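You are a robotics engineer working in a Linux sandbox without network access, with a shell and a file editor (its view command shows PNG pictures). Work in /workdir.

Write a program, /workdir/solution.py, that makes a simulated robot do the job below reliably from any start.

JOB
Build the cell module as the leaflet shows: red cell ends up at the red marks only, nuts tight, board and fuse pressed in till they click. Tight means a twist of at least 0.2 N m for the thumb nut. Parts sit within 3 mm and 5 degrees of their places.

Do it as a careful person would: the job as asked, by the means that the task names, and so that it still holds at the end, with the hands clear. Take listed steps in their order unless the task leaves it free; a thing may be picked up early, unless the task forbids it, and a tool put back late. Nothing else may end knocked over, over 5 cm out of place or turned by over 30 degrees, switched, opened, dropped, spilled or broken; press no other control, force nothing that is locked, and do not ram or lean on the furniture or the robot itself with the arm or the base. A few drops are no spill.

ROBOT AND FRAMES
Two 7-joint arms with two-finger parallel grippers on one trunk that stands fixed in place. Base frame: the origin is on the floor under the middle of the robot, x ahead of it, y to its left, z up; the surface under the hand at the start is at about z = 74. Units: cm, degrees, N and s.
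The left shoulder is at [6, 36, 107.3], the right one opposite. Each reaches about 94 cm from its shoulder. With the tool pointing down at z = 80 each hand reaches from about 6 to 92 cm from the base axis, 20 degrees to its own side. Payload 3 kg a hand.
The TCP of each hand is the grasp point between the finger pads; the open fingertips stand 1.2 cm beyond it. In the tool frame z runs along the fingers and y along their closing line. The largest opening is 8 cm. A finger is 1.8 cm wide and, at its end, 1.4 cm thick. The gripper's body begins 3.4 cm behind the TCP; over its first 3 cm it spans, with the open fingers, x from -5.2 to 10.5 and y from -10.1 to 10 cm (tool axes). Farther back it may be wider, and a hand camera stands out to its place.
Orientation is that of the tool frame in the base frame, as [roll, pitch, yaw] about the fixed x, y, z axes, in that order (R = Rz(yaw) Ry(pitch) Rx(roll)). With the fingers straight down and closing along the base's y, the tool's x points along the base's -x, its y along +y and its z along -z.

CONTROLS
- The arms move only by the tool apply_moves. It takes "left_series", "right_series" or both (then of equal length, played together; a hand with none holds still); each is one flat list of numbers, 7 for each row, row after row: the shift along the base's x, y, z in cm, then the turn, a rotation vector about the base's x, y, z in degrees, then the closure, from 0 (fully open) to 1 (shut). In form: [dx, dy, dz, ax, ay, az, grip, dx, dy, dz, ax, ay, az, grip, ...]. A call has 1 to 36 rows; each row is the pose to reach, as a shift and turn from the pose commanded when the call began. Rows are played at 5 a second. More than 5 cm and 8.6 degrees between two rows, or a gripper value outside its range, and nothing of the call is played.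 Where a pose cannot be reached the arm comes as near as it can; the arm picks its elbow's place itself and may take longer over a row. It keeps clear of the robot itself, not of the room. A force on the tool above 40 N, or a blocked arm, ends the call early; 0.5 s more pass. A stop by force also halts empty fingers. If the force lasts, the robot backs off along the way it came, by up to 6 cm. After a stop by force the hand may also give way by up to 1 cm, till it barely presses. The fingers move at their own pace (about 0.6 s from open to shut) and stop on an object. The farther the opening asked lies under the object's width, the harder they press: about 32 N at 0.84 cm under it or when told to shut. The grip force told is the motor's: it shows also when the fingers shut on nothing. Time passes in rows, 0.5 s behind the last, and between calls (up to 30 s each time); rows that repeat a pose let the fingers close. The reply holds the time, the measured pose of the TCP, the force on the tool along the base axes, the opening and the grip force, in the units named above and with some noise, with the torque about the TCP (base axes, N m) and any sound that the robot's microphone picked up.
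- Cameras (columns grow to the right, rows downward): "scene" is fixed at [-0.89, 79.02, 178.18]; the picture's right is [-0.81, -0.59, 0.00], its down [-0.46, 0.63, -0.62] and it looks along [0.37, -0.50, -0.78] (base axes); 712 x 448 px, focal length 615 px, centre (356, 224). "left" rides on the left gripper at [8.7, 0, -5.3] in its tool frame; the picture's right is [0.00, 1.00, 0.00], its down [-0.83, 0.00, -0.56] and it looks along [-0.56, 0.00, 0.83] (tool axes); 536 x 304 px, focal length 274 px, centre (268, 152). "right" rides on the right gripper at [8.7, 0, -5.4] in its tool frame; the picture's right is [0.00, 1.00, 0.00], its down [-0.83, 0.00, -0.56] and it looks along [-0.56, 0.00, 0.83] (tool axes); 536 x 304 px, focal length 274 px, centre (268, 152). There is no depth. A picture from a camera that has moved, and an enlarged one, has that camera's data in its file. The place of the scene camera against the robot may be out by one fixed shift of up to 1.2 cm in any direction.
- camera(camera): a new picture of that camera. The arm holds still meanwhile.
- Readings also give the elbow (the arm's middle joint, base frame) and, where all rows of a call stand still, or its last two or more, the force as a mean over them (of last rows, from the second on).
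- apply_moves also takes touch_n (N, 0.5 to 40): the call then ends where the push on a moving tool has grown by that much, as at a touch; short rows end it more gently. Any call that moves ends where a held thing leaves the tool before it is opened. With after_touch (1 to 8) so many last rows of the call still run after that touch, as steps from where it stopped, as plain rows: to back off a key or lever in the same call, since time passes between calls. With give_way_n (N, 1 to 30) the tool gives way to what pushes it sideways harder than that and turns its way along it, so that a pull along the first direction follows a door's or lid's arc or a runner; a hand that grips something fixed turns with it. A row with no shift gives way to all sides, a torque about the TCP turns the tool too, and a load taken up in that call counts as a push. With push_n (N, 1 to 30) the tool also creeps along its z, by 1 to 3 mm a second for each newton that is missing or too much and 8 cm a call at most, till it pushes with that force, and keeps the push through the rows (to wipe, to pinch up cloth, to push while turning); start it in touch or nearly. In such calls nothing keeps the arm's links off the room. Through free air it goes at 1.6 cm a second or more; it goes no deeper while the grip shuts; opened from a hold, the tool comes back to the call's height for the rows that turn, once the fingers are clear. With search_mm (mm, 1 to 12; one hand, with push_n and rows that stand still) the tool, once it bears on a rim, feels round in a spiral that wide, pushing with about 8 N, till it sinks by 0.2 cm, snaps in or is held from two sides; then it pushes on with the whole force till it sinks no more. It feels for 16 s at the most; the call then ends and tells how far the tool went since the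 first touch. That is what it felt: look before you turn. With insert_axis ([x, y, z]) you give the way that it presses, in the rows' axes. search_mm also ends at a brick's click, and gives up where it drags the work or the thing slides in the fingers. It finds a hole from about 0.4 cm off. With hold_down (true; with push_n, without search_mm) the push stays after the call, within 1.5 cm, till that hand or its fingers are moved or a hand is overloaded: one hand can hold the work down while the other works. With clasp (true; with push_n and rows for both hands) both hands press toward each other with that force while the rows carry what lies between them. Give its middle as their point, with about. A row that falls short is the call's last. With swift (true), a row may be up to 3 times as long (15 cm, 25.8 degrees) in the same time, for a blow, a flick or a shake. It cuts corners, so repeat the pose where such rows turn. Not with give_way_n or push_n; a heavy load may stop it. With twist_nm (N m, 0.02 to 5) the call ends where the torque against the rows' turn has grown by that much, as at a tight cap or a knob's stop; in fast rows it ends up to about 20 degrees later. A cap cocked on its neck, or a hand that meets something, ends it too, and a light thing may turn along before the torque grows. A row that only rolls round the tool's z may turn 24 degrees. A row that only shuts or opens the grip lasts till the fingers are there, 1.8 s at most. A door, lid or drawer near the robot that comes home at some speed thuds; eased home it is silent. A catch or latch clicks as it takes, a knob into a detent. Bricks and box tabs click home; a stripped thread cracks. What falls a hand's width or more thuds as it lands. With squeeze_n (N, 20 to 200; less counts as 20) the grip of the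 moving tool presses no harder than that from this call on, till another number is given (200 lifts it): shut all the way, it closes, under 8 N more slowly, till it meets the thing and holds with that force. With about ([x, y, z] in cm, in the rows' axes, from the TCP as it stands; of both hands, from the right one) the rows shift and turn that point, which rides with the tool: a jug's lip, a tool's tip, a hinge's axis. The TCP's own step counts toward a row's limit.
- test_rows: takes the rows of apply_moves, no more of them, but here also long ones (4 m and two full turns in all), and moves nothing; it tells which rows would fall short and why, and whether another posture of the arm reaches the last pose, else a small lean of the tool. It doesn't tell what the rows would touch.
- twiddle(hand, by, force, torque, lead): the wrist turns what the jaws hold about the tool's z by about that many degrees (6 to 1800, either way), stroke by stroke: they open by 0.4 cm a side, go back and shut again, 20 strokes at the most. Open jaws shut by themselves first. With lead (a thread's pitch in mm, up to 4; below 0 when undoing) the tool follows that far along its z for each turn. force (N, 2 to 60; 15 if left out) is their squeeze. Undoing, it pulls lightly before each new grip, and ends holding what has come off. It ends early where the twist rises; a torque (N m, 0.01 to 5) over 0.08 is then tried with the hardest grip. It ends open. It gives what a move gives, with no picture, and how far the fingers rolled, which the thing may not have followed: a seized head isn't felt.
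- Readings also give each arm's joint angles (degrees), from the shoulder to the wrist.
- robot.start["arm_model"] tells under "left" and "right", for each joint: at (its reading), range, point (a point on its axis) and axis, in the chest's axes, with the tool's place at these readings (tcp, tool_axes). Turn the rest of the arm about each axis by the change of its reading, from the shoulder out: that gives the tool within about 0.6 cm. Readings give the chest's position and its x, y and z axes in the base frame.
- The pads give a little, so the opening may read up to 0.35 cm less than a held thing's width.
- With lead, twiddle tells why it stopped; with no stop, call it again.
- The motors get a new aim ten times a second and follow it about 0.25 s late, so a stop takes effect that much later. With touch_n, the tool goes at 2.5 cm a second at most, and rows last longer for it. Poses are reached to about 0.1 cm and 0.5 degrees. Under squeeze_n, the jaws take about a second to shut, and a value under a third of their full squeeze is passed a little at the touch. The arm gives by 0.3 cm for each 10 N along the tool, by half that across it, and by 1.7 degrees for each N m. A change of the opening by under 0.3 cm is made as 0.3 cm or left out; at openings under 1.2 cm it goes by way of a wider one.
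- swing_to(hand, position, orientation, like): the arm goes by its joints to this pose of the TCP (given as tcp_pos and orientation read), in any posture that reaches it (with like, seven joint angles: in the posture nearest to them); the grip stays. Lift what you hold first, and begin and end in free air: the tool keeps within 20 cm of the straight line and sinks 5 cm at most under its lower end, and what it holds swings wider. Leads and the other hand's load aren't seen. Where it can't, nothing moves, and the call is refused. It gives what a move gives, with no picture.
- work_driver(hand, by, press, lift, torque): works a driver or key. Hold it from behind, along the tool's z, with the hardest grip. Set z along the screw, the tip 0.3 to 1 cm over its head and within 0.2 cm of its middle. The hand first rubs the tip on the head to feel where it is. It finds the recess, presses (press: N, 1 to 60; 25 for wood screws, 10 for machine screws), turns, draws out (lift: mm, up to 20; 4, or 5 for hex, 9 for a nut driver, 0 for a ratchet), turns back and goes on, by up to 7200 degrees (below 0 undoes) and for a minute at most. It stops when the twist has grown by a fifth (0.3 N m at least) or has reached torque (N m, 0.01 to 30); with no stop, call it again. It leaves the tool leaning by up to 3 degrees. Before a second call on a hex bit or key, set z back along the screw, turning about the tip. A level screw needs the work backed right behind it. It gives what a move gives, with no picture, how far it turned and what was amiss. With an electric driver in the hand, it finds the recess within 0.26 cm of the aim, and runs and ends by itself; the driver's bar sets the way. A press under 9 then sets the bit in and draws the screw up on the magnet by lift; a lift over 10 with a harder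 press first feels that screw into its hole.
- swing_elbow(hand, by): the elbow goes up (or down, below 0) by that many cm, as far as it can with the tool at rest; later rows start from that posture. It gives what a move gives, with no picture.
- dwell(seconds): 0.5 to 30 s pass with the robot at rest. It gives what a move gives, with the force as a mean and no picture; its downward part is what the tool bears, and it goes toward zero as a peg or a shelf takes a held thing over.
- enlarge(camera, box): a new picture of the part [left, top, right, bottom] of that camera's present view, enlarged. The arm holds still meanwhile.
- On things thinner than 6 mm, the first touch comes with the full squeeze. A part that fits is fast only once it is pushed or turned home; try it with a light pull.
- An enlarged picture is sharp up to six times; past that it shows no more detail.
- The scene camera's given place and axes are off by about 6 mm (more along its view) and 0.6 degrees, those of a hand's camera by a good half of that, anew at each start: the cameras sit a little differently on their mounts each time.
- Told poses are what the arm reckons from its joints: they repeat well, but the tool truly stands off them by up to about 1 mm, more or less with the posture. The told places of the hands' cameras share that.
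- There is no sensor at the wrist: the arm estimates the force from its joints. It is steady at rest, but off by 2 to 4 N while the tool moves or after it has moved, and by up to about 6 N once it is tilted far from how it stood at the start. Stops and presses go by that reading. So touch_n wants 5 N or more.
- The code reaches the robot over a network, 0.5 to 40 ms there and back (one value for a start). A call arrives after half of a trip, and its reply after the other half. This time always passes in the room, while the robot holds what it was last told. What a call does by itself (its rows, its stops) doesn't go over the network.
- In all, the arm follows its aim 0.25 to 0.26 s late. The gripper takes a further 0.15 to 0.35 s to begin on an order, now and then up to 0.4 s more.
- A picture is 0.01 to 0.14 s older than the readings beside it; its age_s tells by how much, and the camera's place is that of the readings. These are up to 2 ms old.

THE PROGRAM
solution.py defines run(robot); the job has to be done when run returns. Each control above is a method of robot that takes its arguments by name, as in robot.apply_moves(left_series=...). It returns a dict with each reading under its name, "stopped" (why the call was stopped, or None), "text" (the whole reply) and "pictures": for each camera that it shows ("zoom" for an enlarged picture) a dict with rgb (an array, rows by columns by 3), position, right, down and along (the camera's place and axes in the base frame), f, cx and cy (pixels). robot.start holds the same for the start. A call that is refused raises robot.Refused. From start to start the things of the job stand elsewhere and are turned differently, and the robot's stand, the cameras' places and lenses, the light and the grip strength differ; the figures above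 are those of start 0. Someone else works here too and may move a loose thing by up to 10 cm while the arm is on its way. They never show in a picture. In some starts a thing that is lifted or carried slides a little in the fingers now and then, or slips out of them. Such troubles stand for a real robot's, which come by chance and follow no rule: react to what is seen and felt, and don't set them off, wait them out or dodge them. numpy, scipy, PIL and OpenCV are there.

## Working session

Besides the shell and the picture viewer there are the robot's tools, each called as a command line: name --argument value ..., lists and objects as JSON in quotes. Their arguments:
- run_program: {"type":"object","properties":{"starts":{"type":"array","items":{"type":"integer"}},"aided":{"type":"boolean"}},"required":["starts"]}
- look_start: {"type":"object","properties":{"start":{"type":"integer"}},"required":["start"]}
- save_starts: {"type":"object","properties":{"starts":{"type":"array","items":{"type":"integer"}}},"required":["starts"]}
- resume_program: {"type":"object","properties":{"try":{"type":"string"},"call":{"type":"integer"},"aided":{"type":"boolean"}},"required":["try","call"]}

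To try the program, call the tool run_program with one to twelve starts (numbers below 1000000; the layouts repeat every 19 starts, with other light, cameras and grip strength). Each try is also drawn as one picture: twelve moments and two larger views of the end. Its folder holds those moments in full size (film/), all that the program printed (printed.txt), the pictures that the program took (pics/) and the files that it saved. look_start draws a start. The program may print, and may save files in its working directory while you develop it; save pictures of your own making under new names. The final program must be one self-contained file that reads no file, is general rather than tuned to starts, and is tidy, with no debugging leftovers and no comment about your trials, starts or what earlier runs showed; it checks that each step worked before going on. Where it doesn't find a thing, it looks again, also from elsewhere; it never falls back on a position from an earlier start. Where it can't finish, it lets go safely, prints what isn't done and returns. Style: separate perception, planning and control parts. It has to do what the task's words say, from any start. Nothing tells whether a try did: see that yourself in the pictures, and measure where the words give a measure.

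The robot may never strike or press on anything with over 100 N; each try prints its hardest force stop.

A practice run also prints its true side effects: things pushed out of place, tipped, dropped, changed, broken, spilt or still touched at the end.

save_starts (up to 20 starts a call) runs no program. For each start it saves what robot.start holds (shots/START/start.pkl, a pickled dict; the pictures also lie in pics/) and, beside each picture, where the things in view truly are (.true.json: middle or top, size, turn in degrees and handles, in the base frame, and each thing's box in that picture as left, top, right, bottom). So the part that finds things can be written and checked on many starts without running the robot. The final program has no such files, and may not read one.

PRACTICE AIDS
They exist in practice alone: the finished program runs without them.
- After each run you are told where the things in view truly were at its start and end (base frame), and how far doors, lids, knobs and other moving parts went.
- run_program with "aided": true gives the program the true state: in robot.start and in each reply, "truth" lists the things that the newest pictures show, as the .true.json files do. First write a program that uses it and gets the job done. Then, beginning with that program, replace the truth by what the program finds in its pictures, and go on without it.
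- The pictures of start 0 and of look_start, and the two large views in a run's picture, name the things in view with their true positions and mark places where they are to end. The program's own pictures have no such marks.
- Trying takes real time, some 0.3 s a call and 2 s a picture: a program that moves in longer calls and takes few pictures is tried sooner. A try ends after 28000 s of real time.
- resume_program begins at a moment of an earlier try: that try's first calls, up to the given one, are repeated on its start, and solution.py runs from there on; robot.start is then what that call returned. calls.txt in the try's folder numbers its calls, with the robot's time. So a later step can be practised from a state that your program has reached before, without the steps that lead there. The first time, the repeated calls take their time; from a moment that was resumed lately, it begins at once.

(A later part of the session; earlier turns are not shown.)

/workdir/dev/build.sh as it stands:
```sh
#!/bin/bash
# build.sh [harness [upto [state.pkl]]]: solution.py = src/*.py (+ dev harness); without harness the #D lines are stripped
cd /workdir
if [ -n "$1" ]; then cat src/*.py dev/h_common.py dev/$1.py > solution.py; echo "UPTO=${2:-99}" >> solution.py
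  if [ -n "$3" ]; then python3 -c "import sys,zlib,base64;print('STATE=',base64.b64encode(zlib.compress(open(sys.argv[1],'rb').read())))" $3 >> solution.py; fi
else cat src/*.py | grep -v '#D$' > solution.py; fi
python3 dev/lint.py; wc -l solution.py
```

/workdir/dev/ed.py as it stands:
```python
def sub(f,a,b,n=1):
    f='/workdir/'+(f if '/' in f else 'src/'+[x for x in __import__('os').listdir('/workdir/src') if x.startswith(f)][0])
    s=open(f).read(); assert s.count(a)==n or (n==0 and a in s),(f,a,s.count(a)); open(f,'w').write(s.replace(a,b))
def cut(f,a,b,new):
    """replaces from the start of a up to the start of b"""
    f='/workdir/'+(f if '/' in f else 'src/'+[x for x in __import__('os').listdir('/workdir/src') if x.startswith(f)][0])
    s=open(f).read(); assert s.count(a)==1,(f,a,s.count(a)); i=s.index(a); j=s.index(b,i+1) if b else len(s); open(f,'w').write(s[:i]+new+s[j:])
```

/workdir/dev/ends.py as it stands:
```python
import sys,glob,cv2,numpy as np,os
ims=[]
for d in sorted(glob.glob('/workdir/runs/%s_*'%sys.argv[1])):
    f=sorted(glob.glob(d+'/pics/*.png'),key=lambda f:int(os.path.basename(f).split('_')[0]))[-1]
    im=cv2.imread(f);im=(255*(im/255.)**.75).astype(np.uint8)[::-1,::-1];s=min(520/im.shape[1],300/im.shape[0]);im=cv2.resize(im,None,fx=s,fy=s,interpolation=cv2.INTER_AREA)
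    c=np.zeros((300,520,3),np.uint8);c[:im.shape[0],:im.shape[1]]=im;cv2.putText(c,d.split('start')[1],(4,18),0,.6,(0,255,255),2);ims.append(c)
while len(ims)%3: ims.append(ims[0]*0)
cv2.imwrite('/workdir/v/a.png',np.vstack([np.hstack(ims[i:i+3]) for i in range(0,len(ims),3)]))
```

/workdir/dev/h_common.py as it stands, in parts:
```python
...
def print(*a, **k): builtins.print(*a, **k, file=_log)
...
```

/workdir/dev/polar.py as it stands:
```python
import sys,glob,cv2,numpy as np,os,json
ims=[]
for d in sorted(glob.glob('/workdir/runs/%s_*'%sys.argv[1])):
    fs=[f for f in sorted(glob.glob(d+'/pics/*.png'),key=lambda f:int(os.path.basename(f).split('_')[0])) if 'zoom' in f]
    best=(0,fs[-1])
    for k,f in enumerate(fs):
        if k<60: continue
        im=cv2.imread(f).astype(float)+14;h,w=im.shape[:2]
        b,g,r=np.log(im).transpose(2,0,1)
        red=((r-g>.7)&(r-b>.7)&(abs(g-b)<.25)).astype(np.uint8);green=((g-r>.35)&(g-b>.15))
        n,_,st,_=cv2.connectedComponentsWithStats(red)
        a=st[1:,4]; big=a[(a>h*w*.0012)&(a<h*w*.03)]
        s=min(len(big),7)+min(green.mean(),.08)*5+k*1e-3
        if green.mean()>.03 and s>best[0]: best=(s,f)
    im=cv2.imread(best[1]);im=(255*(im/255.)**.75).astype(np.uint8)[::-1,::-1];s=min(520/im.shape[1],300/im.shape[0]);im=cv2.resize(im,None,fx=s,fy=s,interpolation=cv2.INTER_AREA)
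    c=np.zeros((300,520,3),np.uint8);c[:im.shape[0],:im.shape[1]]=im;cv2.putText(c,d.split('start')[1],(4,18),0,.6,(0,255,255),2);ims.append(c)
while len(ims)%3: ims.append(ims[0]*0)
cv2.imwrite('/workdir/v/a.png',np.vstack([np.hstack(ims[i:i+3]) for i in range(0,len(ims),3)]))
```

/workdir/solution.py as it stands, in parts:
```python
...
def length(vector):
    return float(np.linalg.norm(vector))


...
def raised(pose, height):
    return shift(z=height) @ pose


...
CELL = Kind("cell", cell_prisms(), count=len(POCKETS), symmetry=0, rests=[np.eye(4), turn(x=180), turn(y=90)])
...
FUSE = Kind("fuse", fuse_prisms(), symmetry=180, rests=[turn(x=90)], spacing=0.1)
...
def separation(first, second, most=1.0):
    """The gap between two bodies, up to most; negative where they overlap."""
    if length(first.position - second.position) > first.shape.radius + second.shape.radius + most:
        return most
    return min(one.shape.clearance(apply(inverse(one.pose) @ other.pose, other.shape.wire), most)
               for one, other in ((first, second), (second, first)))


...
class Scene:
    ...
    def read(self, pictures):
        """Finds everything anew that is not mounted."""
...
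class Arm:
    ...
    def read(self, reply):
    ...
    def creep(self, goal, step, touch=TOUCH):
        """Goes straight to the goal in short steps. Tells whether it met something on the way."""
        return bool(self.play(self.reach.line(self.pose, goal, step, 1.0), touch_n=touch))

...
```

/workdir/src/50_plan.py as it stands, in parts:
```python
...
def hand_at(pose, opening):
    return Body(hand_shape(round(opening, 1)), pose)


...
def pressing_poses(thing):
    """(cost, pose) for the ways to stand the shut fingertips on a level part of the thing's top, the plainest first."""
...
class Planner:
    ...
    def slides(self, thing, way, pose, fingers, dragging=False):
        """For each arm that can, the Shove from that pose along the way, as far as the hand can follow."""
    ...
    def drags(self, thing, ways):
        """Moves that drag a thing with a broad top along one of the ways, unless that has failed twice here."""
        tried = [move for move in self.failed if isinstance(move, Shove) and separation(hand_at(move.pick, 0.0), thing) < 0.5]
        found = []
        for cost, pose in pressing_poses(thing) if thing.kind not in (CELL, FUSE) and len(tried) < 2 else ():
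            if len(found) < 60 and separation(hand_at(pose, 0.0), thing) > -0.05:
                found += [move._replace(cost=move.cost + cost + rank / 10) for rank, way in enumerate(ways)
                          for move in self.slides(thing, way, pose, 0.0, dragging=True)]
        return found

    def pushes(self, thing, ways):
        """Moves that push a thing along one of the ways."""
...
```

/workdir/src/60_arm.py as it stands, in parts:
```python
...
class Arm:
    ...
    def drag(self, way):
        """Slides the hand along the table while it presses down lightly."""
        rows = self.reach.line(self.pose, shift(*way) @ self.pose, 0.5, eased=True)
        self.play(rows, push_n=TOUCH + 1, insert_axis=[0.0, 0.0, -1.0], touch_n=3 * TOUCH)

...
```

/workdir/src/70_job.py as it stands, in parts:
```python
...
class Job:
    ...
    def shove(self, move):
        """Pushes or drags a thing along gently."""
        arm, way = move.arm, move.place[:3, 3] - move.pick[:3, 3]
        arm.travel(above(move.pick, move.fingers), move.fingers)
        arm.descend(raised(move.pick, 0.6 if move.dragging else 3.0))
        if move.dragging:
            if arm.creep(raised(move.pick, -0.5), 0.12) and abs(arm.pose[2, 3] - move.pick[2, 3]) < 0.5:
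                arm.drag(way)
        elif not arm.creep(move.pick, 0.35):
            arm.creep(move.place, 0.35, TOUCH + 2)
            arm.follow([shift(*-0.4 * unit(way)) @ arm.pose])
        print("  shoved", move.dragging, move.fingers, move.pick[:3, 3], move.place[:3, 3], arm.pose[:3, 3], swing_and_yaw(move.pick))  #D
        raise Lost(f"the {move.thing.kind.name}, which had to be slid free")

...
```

```bash
cd /workdir; cat src/60_arm.py; sed -n 690,717p src/50_plan.py
```

```text
# ======================================================================================
# Control
# ======================================================================================

TOUCH = 6.0  # the push at which a careful move stops


class Arm:
    """One arm with its gripper and camera."""

    def __init__(self, robot, side, scene):
        self.robot, self.side, self.scene = robot, side, scene
        self.reach = Reach(robot.start["arm_model"][side], np.array(robot.start["chest position"]))
        self.mount, self.parked = Mount(), False
        self.asked, self.load, self.grip, self.hold, self.clicked = 8.0, None, None, None, False
        self.read(robot.start)
        plain = robot.start["pictures"][side]
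        self.focal, self.view_size = plain["f"], np.array(plain["rgb"].shape[1::-1])

    def read(self, reply):
        self.opening, self.joints = reply[f"{self.side}_grip_width"], reply[f"{self.side}_joint angles"]
        self.upward_force, self.squeeze = reply[f"{self.side}_wrist_force"][2], reply[f"{self.side}_finger_force"]
        self.clicked |= any(sound in (reply.get("heard") or "") for sound in ("snap", "click"))
        self.reply, self.pose = reply, shift(*reply[f"{self.side}_tcp_pos"])
        self.pose[:3, :3] = Rotation.from_euler("xyz", reply[f"{self.side}_orientation"], degrees=True).as_matrix()
        if self.load:
            self.load.pose = self.pose @ self.hold

    def ask(self, control, **arguments):
        try:
            return getattr(self.robot, control)(**arguments)
        except self.robot.Refused as refusal:
            raise Lost(f"a way that the robot takes ({refusal})") from None

    def call(self, control, **arguments):
        """Uses a control that moves, and gives the reason for which it stopped early, if any."""
        reply = self.ask(control, **arguments)
        self.read(reply)
        if self.load and "left the tool" in (reply["stopped"] or ""):
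            self.read(self.ask("dwell", seconds=1.0))
        if self.load and self.opening < 0.3:
            name, self.load = self.load.kind.name, None
            raise Lost(f"the {name}, which slipped out of the fingers")
        return reply["stopped"]

    def series(self, poses):
        """The poses as rows; a turn that goes on past 180 degrees keeps its sense."""
        numbers, last = [], np.zeros(3)
        for pose in poses:
            spin = rotation_between(self.pose, pose)
            last = min((spin, spin - 360 * unit(spin)), key=lambda one: length(one - last))
            numbers += [*(pose[:3, 3] - self.pose[:3, 3]), *last, 1 - self.asked / 8]
        return {f"{self.side}_series": [float(number) for number in numbers]}

    def play(self, poses, **options):
        """Moves through the poses, in as many calls as it takes, until something stops it."""
        poses = list(poses)
        while poses:
            count = 1
            while count < min(36, len(poses)) and length(rotation_between(self.pose, poses[count])) < 170:
                count += 1
            stopped = self.call("apply_moves", **self.series(poses[:count]), **options)
            if stopped:
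                return stopped
            poses = poses[count:]
        return None

    def can_follow(self, corners):
        for coarseness in (1.0, 1.5, 2.5, 5.0):
            poses = [pose for start, end in zip([self.pose, *corners], corners)
                     for pose in self.reach.line(start, end, 5.0 * coarseness, 15.0 * coarseness)]
            if len(poses) <= 36:
                break
        return "fall short" not in self.ask("test_rows", **self.series(poses[:36]))["text"]

    def rows(self, corners):
        """Poses that lead from here through the corners, slowing down at each. What could roll away is carried slowly."""
        step = 1.3 if self.load and not self.load.kind.symmetry else 4.0
        lines = [self.reach.line(start, end, step, 8.0, eased=True) for start, end in zip([self.pose, *corners], corners)
                 if length(offset_from(start, end)) > 0.02]
        return sum(lines, []) + corners[-1:]

    def follow(self, corners):
        """Moves through free air from corner to corner."""
        self.parked = False
        stopped = self.play(self.rows(corners))
        if stopped or length(self.pose[:3, 3] - corners[-1][:3, 3]) > 1.0:
            print("   short", self.pose[:3, 3], corners[-1][:3, 3], self.joints, self.reply["text"][:200])  #D
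            raise Lost(f"the way of the {self.side} arm, which was held up")

    def carried(self):
        return Load(self.load.shape, self.hold) if self.load else None

    def way_to(self, goal, opening, then=()):
        """A clear route to the goal that the arm can follow, and go on from to further poses; or None."""
        options = routes(self.scene, self.reach, self.pose, goal, max(opening, self.opening), self.carried())
        return next((route for route in itertools.islice(options, 3) if self.can_follow([*route, *then])), None)

    def travel(self, goal, opening=None, route=None):
        """Goes up, across and down to the goal, and sets the empty fingers on the way across."""
        route = route or self.way_to(goal, opening or self.opening)
        if not route and not self.parked:
            self.park()
            route = self.way_to(goal, opening or self.opening)
        if not route:
            raise Lost(f"a way for the {self.side} arm")
        if opening is not None and not self.load:
            if route[0][2, 3] - self.pose[2, 3] > 2.0 and lowest(hand_at(self.pose, self.opening)) < TRAVEL_Z - 2.0:
                self.follow(route[:1])
            self.asked = opening
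        self.follow(route)

    def withdraw(self):
        """Goes straight up to the height for travel, as far as it can."""
        self.play(self.rows([above(self.pose, self.opening, self.carried())]))

    def swing(self, joints):
        pose = self.reach.tool_at(joints)
        self.call("swing_to", hand=self.side, position=pose[:3, 3].tolist(), like=joints.tolist(),
                  orientation=Rotation.from_matrix(pose[:3, :3]).as_euler("xyz", degrees=True).tolist())

    def is_twisted(self):
        """Whether the elbow or the forearm has wandered so far round that a joint may run out of range."""
        most = (90, 130) if self.load else (60, 75)
        return abs(self.joints[2]) > most[0] or abs(self.joints[4]) > most[1]

    def park(self):
        """Takes the hand up and aside. There a twisted upper arm is stood upright and turned back about itself."""
        goal = self.reach.tool_at(UPRIGHT)
        lifted = raised(self.pose, max(0.0, goal[2, 3] - self.pose[2, 3]))
        route = next(routes(self.scene, self.reach, self.pose, goal, self.opening, self.carried()), [lifted, goal])
        if self.can_follow(route):
            self.follow(route)
        else:
            self.untangle(goal)
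        if abs(self.joints[2]) > 20:
            print("   unwind", self.side, self.joints)  #D
            twist = np.clip(self.joints[0] - UPRIGHT[0], -145, 145) * np.array([1, 0, -1, 0, 0, 0, 0])
            self.swing(UPRIGHT + twist)
            for part in np.linspace(1.0, 0.0, int(abs(twist[0]) / 30) + 2)[1:-1]:
                self.swing(RESTING + part * twist)
        self.swing(RESTING)
        self.parked = True

    def untangle(self, goal):
        """Gets the hand up and toward the goal, however it has to turn for that, so that the joints can be swung."""
        for spot in (np.append(self.pose[:2, 3], goal[2, 3]), goal[:3, 3]):
            for _ in range(20):
                way = spot - self.pose[:3, 3]
                if length(way) > 3.0:
                    self.play(self.rows([shift(*way * min(1.0, 10.0 / length(way))) @ self.pose]))
                    print("   untangle", self.pose[:3, 3], self.joints)  #D

    def creep(self, goal, step, touch=TOUCH):
        """Goes straight to the goal in short steps. Tells whether it met something on the way."""
        return bool(self.play(self.reach.line(self.pose, goal, step, 1.0), touch_n=touch))

    def descend(self, goal):
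        """Goes over the goal and down to it, and stops at anything that is unexpectedly there."""
        over = raised(goal, max(0.0, self.pose[2, 3] - goal[2, 3]))
        if length(offset_from(self.pose, over) / [1, 1, 1, 5, 5, 5]) > 0.15:
            self.follow([over])
        if self.play(self.reach.line(self.pose, goal, 0.5, 2.0), touch_n=TOUCH + 3):
            raise Lost(f"what the {self.side} hand met on its way down")

    def push(self, forces, **options):
        """Pushes straight down with one force after the other, until something clicks; then eases off."""
        idle = self.upward_force
        for force in forces:
            if not self.clicked:
                self.play([self.pose] * 8, push_n=force, insert_axis=[0.0, 0.0, -1.0], **options)
                print("   push", force, self.clicked, self.pose[:3, 3], self.reply[self.side + "_wrist_force"], self.reply["text"].split("time_s")[0][:300].strip())  #D
        self.ease_off(idle)

    def drag(self, way):
        """Slides the hand along the table while it presses down lightly."""
        rows = self.reach.line(self.pose, shift(*way) @ self.pose, 0.5, eased=True)
        self.play(rows, push_n=TOUCH + 1, insert_axis=[0.0, 0.0, -1.0], touch_n=3 * TOUCH)

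    def ease_off(self, idle):
        """Lifts the hand until the force on it is about what it was while idle."""
        for _ in range(6):
            if self.upward_force - idle > 2.0:
                self.play([raised(self.pose, 0.03 * (self.upward_force - idle))] * 2)

    def screw(self, angle):
        """Turns the nut between the fingers on, lightly, and the open hand back again."""
        start, wrist, stopped = self.pose, self.joints[6], None
        while angle > 20 and not stopped:
            stopped = self.call("twiddle", hand=self.side, by=min(angle, 720), lead=10 * THREAD_PITCH)
            print("   screw", angle, self.reply["fingers rolled"], self.reply["strokes"], self.pose[:3, 3], self.joints[6])  #D
            angle -= max(self.reply["fingers rolled"], 100)
        self.asked = self.opening
        about = self.reach.sense * (wrist - self.joints[6])
        back = about + wrap(yaw_of(inverse(self.pose) @ start) - about)
        self.play([self.pose @ turn(z=roll) for roll in np.linspace(0, back, int(abs(back) / 8) + 2)])

    def wring(self, middle, angle, **options):
        """One stroke on a nut with the hardest grip. Gives the grip's force, and whether the twist ended the stroke."""
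        self.follow([middle @ turn(z=-angle / 2)])
        opening, idle = self.asked, self.upward_force
        self.set_opening(0.0)
        gripped, force = self.opening > NUT_RADIUS, self.squeeze
        stopped = gripped and self.play([self.pose @ turn(z=roll) for roll in np.arange(4.0, angle + 1, 4.0)], **options)
        print("   wring", angle, options, force, self.opening, bool(stopped), self.reply[self.side + "_wrist_force"], self.pose[2, 3] - middle[2, 3])  #D
        if "push_n" in options:
            self.ease_off(idle)
        self.set_opening(opening)
        if not gripped:
            raise Lost("the nut")
        return force, bool(stopped)

    def set_opening(self, opening):
        self.asked = opening
        self.play([self.pose])

    def window(self, points, margin):
        """The part of the camera's view that holds the points, with a margin in cm round them."""
        size, seen = self.view_size, apply(inverse(self.pose @ CAMERA @ self.mount.pose), points)
        seen[:, 2] = np.maximum(seen[:, 2], 1.0)
        pixels = size / 2 + self.focal * seen[:, :2] / seen[:, 2:]
        border = margin * self.focal / seen[:, 2].mean()
        low, high = np.clip(pixels.min(0) - border, 0, size), np.clip(pixels.max(0) + border, 0, size)
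        half = size / 2 * max(1 / 6, *((high - low) / size))
        middle = np.clip((low + high) / 2, half, size - half)
        return [float(edge) for edge in (*(middle - half), *(middle + half))]

    def look(self, points=None, margin=0.6):
        """A picture from the hand camera; of the given points alone, if there are any."""
        if points is None:
            data = self.ask("camera", camera=self.side)["pictures"][self.side]
        else:
            data = self.ask("enlarge", camera=self.side, box=self.window(points, margin))["pictures"]["zoom"]
        data = {**data, "position": self.pose[:3, 3] + (told_pose(data) @ inverse(CAMERA))[:3, :3] @ CAMERA[:3, 3]}
        riders = [Body(finger_shape(round(self.opening, 1)), self.pose)]
        if self.load:
            riders.append(Thing(self.load.kind, self.load.pose))
        return Picture(data, self.mount, riders)
            found += self.slides(thing, way, pose, fingers) if pose is not None else []
        return found

    def freeing(self, things):
        """Lists of moves that make room round things which no hand can get at."""
        for thing in things:
            yield from self.clearing(self.obstacles(thing))
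            ways = self.exits(thing)
            yield self.drags(thing, ways)
            yield self.pushes(thing, ways)

    def held(self):
        return [Pick(0.0, arm, arm.grip, arm.pose, arm.hold) for arm in self.arms if arm.load]

    def choices(self, seat):
        """Lists of moves toward filling the seat, the best first. What lies in the way is dealt with before."""
        goal, blocking, held = seat.pose(self.scene), self.scene.in_the_way(), self.held()
        things = sorted((thing for thing in self.scene.loose if thing.kind is seat.kind),
                        key=lambda thing: length(thing.position - goal[:3, 3]))
        if held:
            load = held[0].arm.load
            going_on = load.kind is seat.kind and not (blocking or load.astray and load.kind.symmetry == 360)
            return itertools.chain(self.ways([load] if going_on else [], seat, held), self.clearing([load], held))
        direct = [thing for thing in things if blocking == [thing] and not is_reversed(thing, seat)]
        return itertools.chain((self.first_moves(thing, seat, ()) for thing in direct), self.clearing(blocking),
                               (self.handing(thing, seat) for thing in things if thing in blocking),
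                               self.freeing(blocking), self.clearing(self.hemmed_in() if seat.kind is CELL else []),
                               self.ways(things, seat))
```

```bash
cd /workdir; sed -n 1,60p src/40_scene.py; grep -n "cramped" src/*.py; cat dev/h_common.py; tail -60 runs/090_start1030/printed.txt 2>/dev/null || ls
```

```text
MOUNT_DOUBT = [0.3, 0.3, 0.5, 0.3, 0.3, 0.3]
ALL_CELLS = Shape([box(-8.6, 8.6, -3.1, 3.1, CELL_FOOT, CELL_FOOT + CELL_LENGTH, "unknown")])
OVER_SEATS = Shape([box(-11.3, 11.3, -3.3, 3.3, 1.5, 14.0, "unknown")])


class Scene:
    """What is known of the table and the things on it."""

    def __init__(self):
        self.low = self.high = None
        self.room, self.loose, self.mounted = [], [], {}
        self.shunned = []  # spots of the table on which a thing could not be put down
        self.cramped = []  # places of things beside which the fingers met something
        self.leaflet = self.base = self.tray = self.stand = None

    def set_table(self, low, high):
        """Keeps the hands off the wall behind the table and off whatever stands beside it."""
        self.low, self.high = low, high
        zones = [box(high[0] + 0.5, high[0] + 20, low[1] - 20, high[1] + 20, 0, 60, "unknown"),
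                 box(low[0], high[0], low[1] - 25, low[1] - 3.4, 0, 12, "unknown"),
                 box(low[0], high[0], high[1] + 3.4, high[1] + 25, 0, 8, "unknown")]
        self.room = [Body(Shape([zone]), shift(z=TABLE_Z)) for zone in zones]

    def things(self, *without):
        fixed = [self.leaflet, self.base, self.tray, self.stand]
        return [thing for thing in [*fixed, *self.mounted, *self.loose] if thing and thing not in without]

    def mount(self, thing, seat):
        thing.pose, thing.seat = seat.pose(self), seat
        self.mounted[thing] = inverse(self.base.pose) @ thing.pose

    def empty(self, seats):
        return [seat for seat in seats if not any(thing.seat is seat for thing in self.mounted)]

    def unmount(self, thing):
        del self.mounted[thing]
        thing.seat = None
        self.loose.append(thing)

    def in_the_way(self):
        """The loose things that reach into the room over the seats."""
        room = Body(OVER_SEATS, self.base.pose)
        return [thing for thing in self.loose if separation(thing, room) < 0]

    def note_places(self):
        """Keeps the mounted parts where they were measured on the base; the pockets tell that best for the cells."""
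        self.mounted = {thing: thing.seat.relative if thing.kind is CELL else inverse(self.base.pose) @ thing.pose
                        for thing in self.mounted}
        self.keep_together(self.base)

    def keep_together(self, leader):
        """Moves the whole module along with one of its parts."""
        self.base.pose = leader.pose @ inverse(self.mounted.get(leader, np.eye(4)))
        for thing, relative in self.mounted.items():
            thing.pose = self.base.pose @ relative

    def mounted_of(self, kind):
        return [thing for thing in self.mounted if thing.kind is kind]

src/40_scene.py:14:        self.cramped = []  # places of things beside which the fingers met something
src/50_plan.py:453:        spare = 0.08 * min(3, sum(length(thing.position - place) < 1.0 for place in self.scene.cramped))
src/50_plan.py:638:        """The least cramped pose from which a fingertip can push the thing that way, or None if it would miss the thing."""
src/70_job.py:231:            self.scene.cramped.append(thing.position)


# ---- dev harness
import pickle, time, traceback, base64, zlib
np.set_printoptions(precision=2, suppress=True, linewidth=200)
import builtins
_log = open('log.txt', 'a', buffering=1) if __name__ != 'solution_check' else None
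def print(*a, **k): builtins.print(*a, **k, file=_log)
_jl = open('joints.txt', 'a', buffering=1) if __name__ != 'solution_check' else None
_fit, _count = fit, [0]
_nm = lambda b: getattr(getattr(b, 'kind', None), 'name', None)
_K = {k.name: k for k in list(globals().values()) if isinstance(k, Kind)}
def _pic(p):
    return dict(rgb=p.rgb, f=p.focal, cx=p.centre[0], cy=p.centre[1], position=p.told[:3, 3], right=p.told[:3, 0], down=p.told[:3, 1], along=p.told[:3, 2], mount=p.mount.pose, tool=p.riders[0].pose, open=-2 * p.riders[0].shape.low[1] - 5.4, riders=[(_nm(b), b.pose) for b in p.riders[1:]])
def fit(pictures, spreads, others=(), reach=0.6, rounds=6, **k):
    before = {t: t.pose for t in spreads}
    share = _fit(pictures, spreads, others, reach, rounds, **k)
    if 0 < len(pictures) <= 3 and rounds > 6 and not k:
        _count[0] += 1
        bodies = [t for t in spreads if isinstance(t, Body)]
        print('  [%d]' % _count[0], end='')
        pickle.dump(dict(pics=[_pic(p) for p in pictures],
                         free=[(_nm(b).replace('module', 'base'), before[b], b.pose, spreads[b]) for b in bodies], others=[(_nm(b), b.pose) for b in others if b not in bodies and _nm(b)], reach=reach), open('fit%03d.pkl' % _count[0], 'wb'))
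    return share
class Counted:
    def __init__(self, robot, state=None):
        self._r, self.n, self.Refused = robot, 0, robot.Refused
        self.start = dict(robot.start)
        if state:
            self.start.update(state['start']); self.n = state['n']
    def __getattr__(self, name):
        def f(**k):
            self.n += 1
            r = getattr(self._r, name)(**k)
            self.last = r
            for sd in ('left', 'right'):
                if sd + '_elbow' in r and (k.get('hand') == sd or sd + '_series' in k) and name != 'test_rows': _jl.write('%d %s %s %s %s %s %s\n' % (self.n, name, sd, r[sd + '_joint angles'], r[sd + '_elbow'], r[sd + '_tcp_pos'], r[sd + '_orientation']))
            if name == 'test_rows' and 'fall short' in r['text']: print('   call', self.n, 'test:', r['text'][:260])
            if r.get('stopped') or r.get('heard'): print('   call', self.n, name, 'STOP', (r.get('stopped') or '').replace('the force on the tool changed by as much as was asked; the commanded pose now lies on the row\'s line, as far along as the tool got', 'touch'), '| sound', r.get('heard'))
            return r
        return f
def save_state(job, robot, done):
    S = job.scene; T = lambda t: t and (t.kind.name, t.pose)
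    p0 = robot.start['pictures']
    st = dict(measured=1, n=robot.n, done=done, low=S.low, high=S.high, fixed=[T(t) for t in (S.leaflet, S.base, S.tray, S.stand)], loose=[T(t) for t in S.loose], mounted=[T(t) for t in S.mounted], seats=[t.seat.name for t in S.mounted], fast=[t.fast for t in S.mounted], order=[t.name for t in job.seats],
              arms=[dict(mount=a.mount.pose, parked=a.parked, asked=a.asked, load=T(a.load), hold=a.hold, grip=a.grip and tuple(a.grip)) for a in job.arms],
              start=dict(arm_model=robot.start['arm_model'], pictures={k: dict(f=p0[k]['f'], position=[0,0,0], right=[1,0,0], down=[0,1,0], along=[0,0,1], rgb=np.zeros(p0[k]['rgb'].shape[:2] + (0,))) for k in ('left', 'right')}))
    pickle.dump(st, open('state%04d.pkl' % robot.n, 'wb'))
def begin(robot):
    st = pickle.loads(zlib.decompress(base64.b64decode(STATE))) if 'STATE' in globals() else None
    robot = Counted(robot, st); job = Job(robot); S = job.scene
    if not st:
        return robot, job, 0
    T = lambda t: t and Thing(_K[t[0]], t[1])
    S.set_table(st['low'], st['high']); S.leaflet, S.base, S.tray, S.stand = map(T, st['fixed']); S.loose = list(map(T, st['loose']))
    N = {t.name: t for t in assembly_order(S.base, job.arms[0].reach.shoulder)}; job.seats = [N[n] for n in st['order']]
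    for t, n in zip(st['mounted'], st['seats']):
        x = T(t); S.mount(x, N[n]); x.fast = st.get('fast', [False] * 30)[st['seats'].index(n)]
        if st.get('measured'): x.pose = t[1]; S.mounted[x] = inverse(S.base.pose) @ t[1]
    for a, d in zip(job.arms, st['arms']):
        a.read(robot.start)
        a.mount.pose, a.parked, a.asked, a.load, a.hold, a.grip = d['mount'], d['parked'], d['asked'], T(d['load']), d['hold'], d['grip'] and Grip(*d['grip'])
    return robot, job, st['done']
END call 1086 real 1272 recoveries 8 ['board']
```

```bash
cd /workdir; ls; ls */ | head -0; d=$(ls -d */090_start1030 090_start1030 2>/dev/null | head -1); echo $d; cat dev/log.sh; bash dev/log.sh 090_start1030 | cut -c1-260 | head -70
```

```text
__pycache__
dev
pics
runs
shots
solution.py
solution_086.py
src
src_bak_079
src_bak_084
src_bak_086
start0
v
runs/090_start1030
#!/bin/bash
# log.sh RUNDIR [from-pattern [lines]]: the log without the long lists
f=$(ls runs/$1/log.txt runs/$1/printed.txt 2>/dev/null | head -1)
grep -v "^   loose\|^   shares" $f | sed 's/ hand would fall short//; s/(1 is at the shoulder)//; s/; another posture of the arm reaches the last pose/ AP/; s/ | sound None//; s/apply_moves //' | if [ -n "$2" ]; then grep -m1 -A${3:-30} -- "$2"; else cat; fi | cut -c1-${W:-170}
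== recover 1 call 853
== 18  board call 881 real 28
  strange 0.0  [1]  look board 1 share 0.60 [-0.11 -0.12 -0.01] [ 84.07 -23.09  73.97] 0 [-0.14 -0.12  0.62]
== 18  board call 885 real 63
  shoved True 0.0 [ 84.68 -23.01  77.23] [ 85.1  -35.    77.23] [ 84.75 -22.99  77.09] (array([ 30.34, -26.26,   0.  ]), 92.3558135811976)
Looking again for the board, which had to be slid free.
== recover 1 call 890
   unwind right [-42.5, 0.0, 25.5, 112.0, 0.1, 68.0, -17.1]
== 18  board call 918 real 127
  strange 0.0  [2]  look board 1 share 0.60 [-0.05 -0.12  0.  ] [ 84.11 -23.08  73.97] 0 [-0.14 -0.12  0.63]
== 18  board call 922 real 161
Looking again for a way to take the board.
== recover 2 call 922
== 18  board call 949 real 338
Looking again for a way to take the board.
== recover 3 call 949
== 18  board call 973 real 514
Looking again for a way to take the board.
== recover 4 call 973
== 18  board call 1000 real 664
Looking again for a way to take the board.
== recover 5 call 1000
== 18  board call 1027 real 813
Looking again for a way to take the board.
== recover 6 call 1027
== 18  board call 1051 real 963
Looking again for a way to take the board.
== recover 7 call 1051
== 18  board call 1078 real 1129
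Looking again for a way to take the board.
```

```bash
cd /workdir; cat > /tmp/e.py <<'EOF'
exec(open('dev/ed.py').read())
sub('40','''        self.cramped = []  # places of things beside which the fingers met something
''','''        self.cramped = []  # places of things beside which the fingers met something
        self.dragged = []  # places from which things were to be dragged away
''')
sub('50','''        tried = [move for move in self.failed if isinstance(move, Shove) and separation(hand_at(move.pick, 0.0), thing) < 0.5]
        found = []
        for cost, pose in pressing_poses(thing) if thing.kind not in (CELL, FUSE) and len(tried) < 2 else ():
''','''        tried, found = sum(length(thing.position - place) < 1.0 for place in self.scene.dragged), []
        for cost, pose in pressing_poses(thing) if thing.kind not in (CELL, FUSE) and tried < 2 else ():
''')
sub('50','''                          for move in self.slides(thing, way, pose, 0.0, dragging=True)]
        return found
''','''                          for move in self.slides(thing, way, pose, 0.0, dragging=True)]
        print("  drags", len(ways), tried, len(found), len(self.failed))  #D
        return found
''')
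sub('70','''            if arm.creep(raised(move.pick, -0.5), 0.12) and abs(arm.pose[2, 3] - move.pick[2, 3]) < 0.5:
                arm.drag(way)
''','''            self.scene.dragged.append(move.thing.position)
            arm.creep(raised(move.pick, -0.4), 0.12)
            if arm.pose[2, 3] - move.pick[2, 3] < 0.5:
                arm.drag(way)
''')
EOF
python3 /tmp/e.py; dev/build.sh h2 99 dev/s1030.pkl; echo "MOSTREC=3" >> solution.py; tail -c 200 solution.py; grep -n "def ways" -A32 src/50_plan.py
```

```text
UNDEFINED PRE in run 2724
2748 solution.py
LEam0WjtFeIotUaJLPzhs4wbgy598YykUJJcJVaL5TLK59Tzlc8hzH6cRl8E6BZetDzRnMKlU4TU20J9Jy46V5Sxok9vjUE+3KC2VnzOfPouwaGe5RqJikv/r1ei4FJarYMiiWd4qQNBJzUgkGjqo9T8ksT3krmEJAn9bHxuSTKXet6LNKj0+i8NmjbO'
MOSTREC=3
578:    def ways(self, things, seat, held=()):
579-        """Lists of moves that take one of the things toward the seat; the first lists get there in the fewest moves."""
580-        upright = [thing for thing in things if is_upright(thing) and not is_reversed(thing, seat)]
581-        lying = [thing for thing in things if thing.kind in (CELL, FUSE) and is_lying(thing)]
582-        for group in (upright, lying):
583-            for stages in ((), (self.righting,), (self.shifting,), (self.shifting, self.righting)):
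584-                for some in (group[:3], group[3:]):
585-                    yield [move for thing in some for move in self.first_moves(thing, seat, stages, held)]
586-        yield from self.freeing(upright[:2] + lying[:2]) if not held else ()
587-        for thing in things:
588-            if thing not in upright + lying:
589-                yield from self.clearing([thing], held) if thing.kind is not CELL and tilt_of(thing.pose) < 45 else ()
590-                yield self.handing(thing, seat, held)
591-                yield from itertools.chain(self.clearing([thing]), self.freeing([thing])) if not held else ()
592-
593-    def clearing(self, things, held=()):
594-        """Moves that only put one of the things on a free part of the table."""
595-        yield [move for thing in things for move in self.first_moves(thing, None, (self.shifting,), held)]
596-
597-    def lone_picks(self, thing, *bodies):
598-        """The ways to take the thing if the other loose things were gone, and those bodies were there."""
599-        bare = copy.copy(self.scene)
600-        bare.loose, bare.room = [thing], [*self.scene.room, *bodies]
601-        return Planner(bare, self.arms, []).picks(thing, shifting_grips(thing))
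602-
603-    def obstacles(self, thing):
604-        """The fewest loose things without which the thing could be gripped."""
605-        hands = [hand_at(pick.pose, pick.grip.opening()) for pick in self.lone_picks(thing)]
606-        return min(([other for other in self.scene.loose if other is not thing and separation(hand, other) < 0.3]
607-                    for hand in hands), key=len, default=[])
608-
609-    def hemmed_in(self):
610-        """The loose things that no hand could get at once the base is full of cells."""
```

resume_program --try "087_start1030" --call 853 --aided true

```text
start 1030: the program ran to its end; ended at 1976 s after 196 calls; force stops 0; side effects: none; picture: runs/091_start1030/film.png
truly, at the start (base frame, cm): battery base middle [65.0, -2.4, 79.4], turned -86.0 degrees; battery cell middle [58.2, 27.6, 77.9], turned 97.0 degrees; battery cell middle [48.8, 22.3, 77.9], turned 144.0 degrees; battery cell middle [63.7, 24.2, 77.9], turned -169.0 degrees; battery cell middle [53.2, 26.9, 77.9], turned -122.0 degrees; battery cell middle [47.8, 30.3, 77.9], turned -75.0 degrees; battery cell middle [59.2, 19.6, 77.9], turned -28.0 degrees; battery cell middle [51.4, 9.9, 77.5], turned 143.0 degrees; battery cell middle [77.1, 31.4, 77.5], turned -56.0 degrees; battery cell middle [49.3, 18.4, 77.9], turned 113.0 degrees; battery cell middle [64.2, 20.3, 77.9], turned 160.0 degrees; battery cell middle [53.7, 23.0, 77.9], turned -153.0 degrees; battery cell middle [48.3, 26.3, 77.9], turned -106.0 degrees; battery cell middle [57.7, 31.5, 77.9], turned -59.0 degrees; long contact strip middle [43.9, -15.6, 74.7], turned -92.0 degrees; short contact strip middle [54.0, -27.7, 74.7], turned 109.0 degrees
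truly, at the end (base frame, cm): battery base middle [64.8, -2.5, 79.4], turned -84.0 degrees; battery cell middle [63.2, -5.2, 78.2], turned 73.0 degrees; battery cell middle [62.4, 2.1, 78.2], turned 135.0 degrees; battery cell middle [62.6, -0.3, 78.2], turned 168.0 degrees; battery cell middle [66.3, 2.6, 78.2], turned -66.0 degrees; battery cell middle [62.1, 4.6, 78.2], turned 164.0 degrees; battery cell middle [62.9, -2.8, 78.2], turned 105.0 degrees; battery cell middle [63.7, -10.2, 78.2], turned 137.0 degrees; battery cell middle [63.4, -7.7, 78.2], turned -177.0 degrees; battery cell middle [66.0, 5.1, 78.2], turned 150.0 degrees; long contact strip middle [62.9, -2.7, 81.8], turned -84.0 degrees; short contact strip middle [66.6, -1.1, 81.8], turned 95.0 degrees; clamp bar middle [64.8, -2.6, 83.6], turned -84.0 degrees; thumb nut middle [65.9, -12.7, 84.1], turned 59.0 degrees; thumb nut middle [63.7, 7.6, 84.1], turned -121.0 degrees; protection board middle [64.6, -0.6, 84.4], turned -84.0 degrees
END call 1049 real 260 recoveries 2 []
```

```bash
cd /workdir; W=260 bash dev/log.sh 091_start1030 | head -70
```

```text
== recover 1 call 853
== 18  board call 881 real 29
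  drags 7 0 26 0
  strange 0.0  [1]  look board 1 share 0.60 [-0.09 -0.13  0.01] [ 84.07 -23.11  74.01] 0 [-0.12 -0.12  0.63]
== 18  board call 885 real 63
  drags 7 0 48 0
   call 890 STOP stopped in row 9 (right hand): touch
  shoved True 0.0 [ 84.68 -23.03  77.27] [ 85.09 -35.02  77.27] [ 85.15 -34.87  77.08] (array([ 30.34, -26.26,   0.  ]), 92.3558135811976)
Looking again for the board, which had to be slid free.
== recover 1 call 891
   unwind right [-48.2, -0.1, 31.2, 112.1, 0.1, 67.8, -17.0]
== 18  board call 920 real 130
  strange 0.0  [2]  look board 1 share 0.69 [-0.06 -0.12  0.03] [ 84.48 -34.88  74.18] 0 [-0.12 -0.09  0.69]
  gripped right 3.33 [0.  0.  1.3] 0 [  3.4   0.  -20.    0.    0.    0.    0.    1. ] [ 0.02  0.07 -0.06]
  [3]  hold 0.36 [-0.05  0.02  0.07] [ 0.05 -1.05  0.2 ]
  [4]  [5]  [6]  [7]  [8]  [9]  [10]  [11]  hold 0.79 [-0.05 -0.    0.3 ] [-0.13 -0.57 -0.15]
  strange 0.0  put down False -0.005625207058926662
== 18  board call 939 real 157
  strange 0.0  [12]  look board 1 share 0.68 [0.06 0.05 0.01] [ 63.06 -24.62  74.01] 0 [-0.12 -0.11  0.6 ]
  gripped right 3.33 [0.  0.  1.3] 0 [  3.4 180.    0.    0.    0.    0.    0.    1. ] [-0.    0.    0.03]
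  [13]  place clamp bar 2 0.76 [ 0.14 -0.01  0.07 -0.01  0.01  0.07]
  [14]  hold 0.88 [-0.01 -0.02  0.08] [ 0.06 -0.82 -0.18]
   call 965 STOP stopped in row 4 (right hand): touch
  seat True 0.17 [1.2, 0.9, 0.4] [0.03 0.05]
   call 966 STOP  | sound snap
   push 18.0 True [64.64 -0.59 85.11] [0.3, -3.1, 17.5] 
== 19  fuse call 971 real 186
  strange 0.0  [15]  look fuse 3 share 0.89 [-0.11 -0.14 -0.3 ] [ 69.21 -42.72  74.46] 90 [0.22]
== 19  fuse call 982 real 195
  gripped right 2.99 [0.  0.  0.4] 2 [ 3.1 90.  -0.   0.  -0.  -0.   0.   0.8] [-0.04 -0.01 -0.05]
  [16]  hold 0.86 [-0.01  0.    0.06] [-0.01 -0.25  0.09]
  strange 0.0  put down False 0.04697764406002136
== 19  fuse call 997 real 212
  strange 0.0  [17]  look fuse 3 share 0.85 [0.02 0.08 0.07] [ 63.02 -24.58  74.5 ] 90 [0.28]
  gripped right 2.81 [0.  0.  1.8] 2 [ 2.9  0.  50.   0.   0.   0.   0.   0. ] [0.03 0.05 0.03]
  [18]  place clamp bar 2 0.55 [-0.02  0.02  0.   -0.   -0.01 -0.06]
  [19]  hold 0.96 [ 0.01 -0.01  0.  ] [ 0.11 -0.92 -0.06]
   call 1029 STOP stopped in row 5 (right hand): touch
  seat True 0.53 [-0.4, -0.3, 0.3] [ 0.05 -0.03]
   call 1030 STOP  | sound snap
   push 18.0 True [65.59 -9.28 86.32] [-2.2, -1.7, 17.2] 
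  [20]  inspect 2 0.74 nut [-0.09  0.13 -0.35 -0.28 -0.07 -0.03]
  [21]  inspect 2 0.67 nut [ 0.03  0.22 -0.38 -0.38  0.36 -0.13]
  [22]  inspect 2 0.44 board [-0.05  0.13 -0.12 -0.58 -0.26  0.35]
  [23]  inspect 2 0.71 fuse [ 0.19  0.08 -0.12  1.32  0.78  0.6 ]
```

View /workdir/runs/091_start1030/film.png

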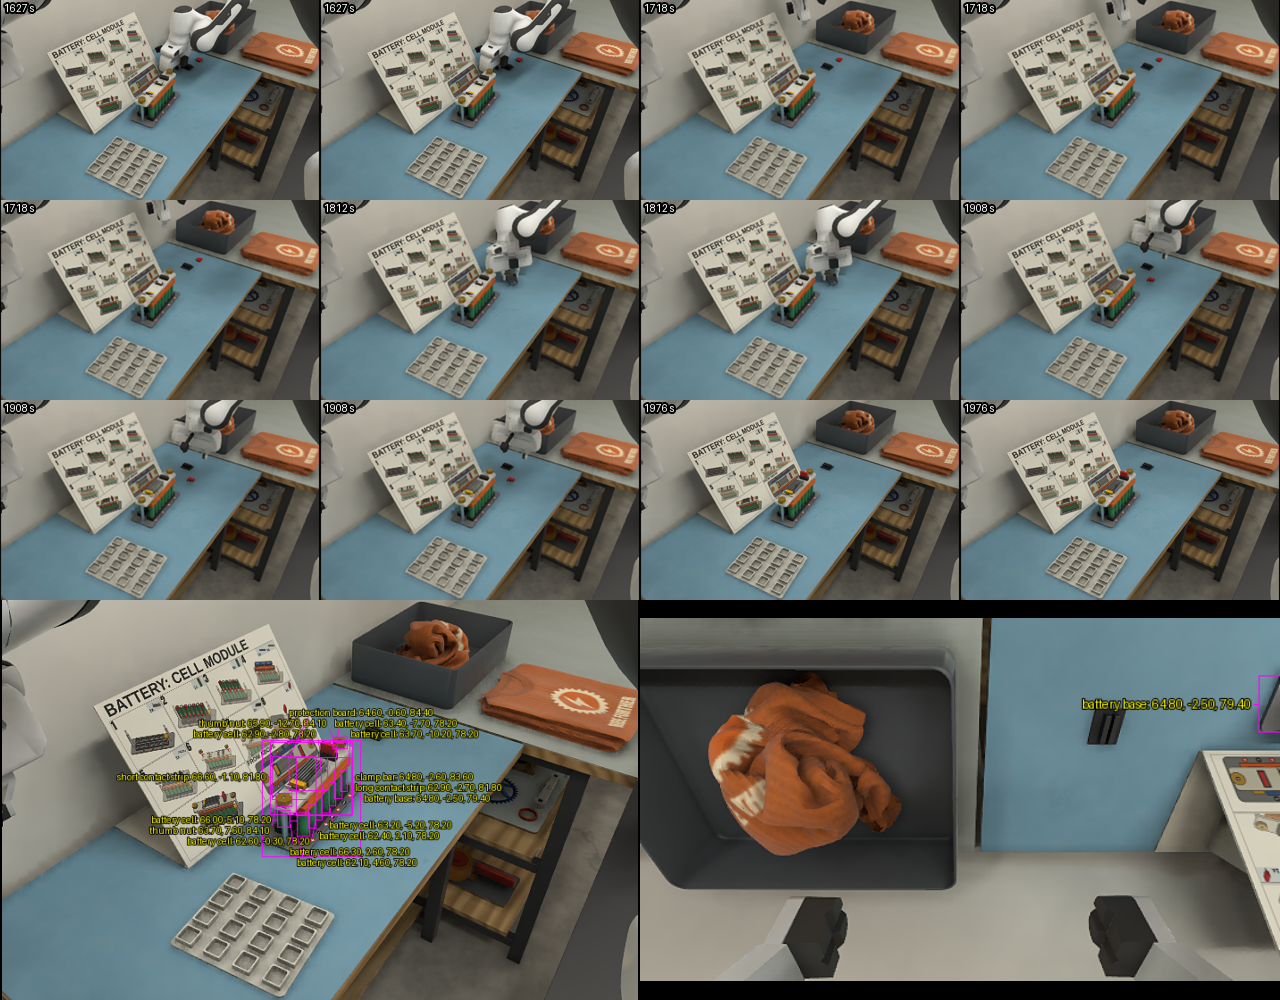

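```bash
cd /workdir; dev/build.sh; cp solution.py solution_092.py; cp -r src src_bak_092; grep -n "#D\|open(\|pickle\|truth\|TODO" solution.py; awk 'length>128' solution.py | wc -l; grep -n "print(" solution.py; python3 -c "import solution" && echo ok; sed -n 1,100p solution.py; grep -n "def errors" -A12 solution.py
```

```text
2632 solution.py
1515:    def is_open(self, scene):
2573:            for thing in [thing for thing in self.scene.loose if thing.kind is seat.kind and seat.is_open(self.scene)]:
0
2600:                print(f"Looking again for {lost}.")
2619:                print(f"While clearing up: {error!r}")
2629:        print(f"Stopped early: {error!r}")
2632:    print(f"Not done: {', '.join(left)}." if left else "The module is built.")
ok
"""Builds the battery cell module that the leaflet shows.

The file has five parts: geometry, part models, perception, planning and control, and the job.
Lengths are in cm, angles in degrees and forces in N. A pose is a 4 x 4 matrix in the base frame.
"""
import copy
import functools
import itertools
from collections import namedtuple

import cv2
import numpy as np
from scipy.linalg import block_diag
from scipy.ndimage import gaussian_filter, maximum_filter
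from scipy.optimize import differential_evolution
from scipy.spatial import cKDTree
from scipy.spatial.transform import Rotation

# ======================================================================================
# Geometry
# ======================================================================================

TABLE_Z = 74.0
UP = np.array([0.0, 0.0, 1.0])


def shift(x=0.0, y=0.0, z=0.0):
    pose = np.eye(4)
    pose[:3, 3] = x, y, z
    return pose


def turn(x=0.0, y=0.0, z=0.0):
    """The pose of a rotation vector."""
    pose = np.eye(4)
    pose[:3, :3] = Rotation.from_rotvec([x, y, z], degrees=True).as_matrix()
    return pose


def flat_pose(x, y, yaw, z=TABLE_Z):
    return shift(x, y, z) @ turn(z=yaw)


def inverse(pose):
    result = np.eye(4)
    result[:3, :3] = pose[:3, :3].T
    result[:3, 3] = -pose[:3, :3].T @ pose[:3, 3]
    return result


def apply(pose, points):
    return np.asarray(points, float) @ pose[:3, :3].T + pose[:3, 3]


def rotation_between(start, end):
    """The rotation vector, in base axes, that takes one pose's axes to another's."""
    return Rotation.from_matrix(end[:3, :3] @ start[:3, :3].T).as_rotvec(degrees=True)


def aligning(start, end):
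    """The least turn that takes one direction to another."""
    axis = np.cross(unit(start), unit(end))
    return turn(*unit(axis) * np.degrees(np.arctan2(length(axis), unit(start) @ unit(end))))


def heading(vector):
    return float(np.degrees(np.arctan2(vector[1], vector[0])))


def yaw_of(pose):
    return heading(pose[:3, 0])


def tilt_of(pose):
    return float(np.degrees(np.arccos(np.clip(pose[2, 2], -1, 1))))


def wrap(angle):
    return (angle + 180.0) % 360.0 - 180.0


def length(vector):
    return float(np.linalg.norm(vector))


def unit(vectors):
    return np.asarray(vectors) / np.maximum(np.linalg.norm(vectors, axis=-1, keepdims=True), 1e-9)


def raised(pose, height):
    return shift(z=height) @ pose


def tool_pose(point, yaw=0.0, lean=0.0):
    """A pose of the TCP. At yaw 0 the hand camera is on the robot's side of the fingers;
    a positive lean lifts the camera, so that it looks down more steeply."""
    return shift(*point) @ turn(z=yaw) @ turn(y=lean) @ turn(y=180)


# ======================================================================================
605:    def errors(self):
606-        """The pixel errors of the matched points, and their slopes by a step of the body and of the camera."""
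607-        points = self.body.shape.points[self.index]
608-        relative = inverse(self.picture.pose) @ self.body.pose
609-        seen = apply(relative, points)
610-        flat = seen[:, :2] / seen[:, 2:]
611-        error = ((self.targets - self.picture.centre - self.picture.focal * flat) * self.normals).sum(1)
612-        pull = np.column_stack([self.normals, -(self.normals * flat).sum(1)]) * self.picture.focal / seen[:, 2:]
613-        own_pull = pull @ relative[:3, :3]
614-        by_body = np.hstack([own_pull, np.radians(np.cross(points, own_pull))])
615-        return error, by_body, -np.hstack([pull, np.radians(np.cross(seen, pull))])
616-
617-    def support(self, pixels=1.5):
--
1522:    def errors(self, scene, thing):
1523-        """The distance and the angle by which a part is off this seat, into which it cannot sink."""
1524-        goal = self.pose(scene)
1525-        away = thing.position - goal[:3, 3]
1526-        away[2] -= np.clip(away[2], -0.3, 0.0 if thing.fast else self.catch)
1527-        if not self.kind.symmetry:
1528-            return length(away), tilt_of(inverse(goal) @ thing.pose)
1529-        return length(away), min(length(rotation_between(goal @ turn(z=spin), thing.pose))
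1530-                                 for spin in range(0, 360, self.kind.symmetry))
1531-
1532-
1533-IN_STAND = Seat("fuse in its stand", FUSE, STAND, shift(z=STAND_TOP), BLADE_LENGTH)
1534-
```

```bash
cd /workdir; python3 dev/ends.py 087; cp v/a.png v/ends087.png; python3 dev/polar.py 087; cp v/a.png v/polar087.png; python3 -c "
from PIL import Image
for f in ('ends087','polar087'): print(Image.open('v/%s.png'%f).size)"
```

```text
(1560, 1200)
(1560, 1200)
```

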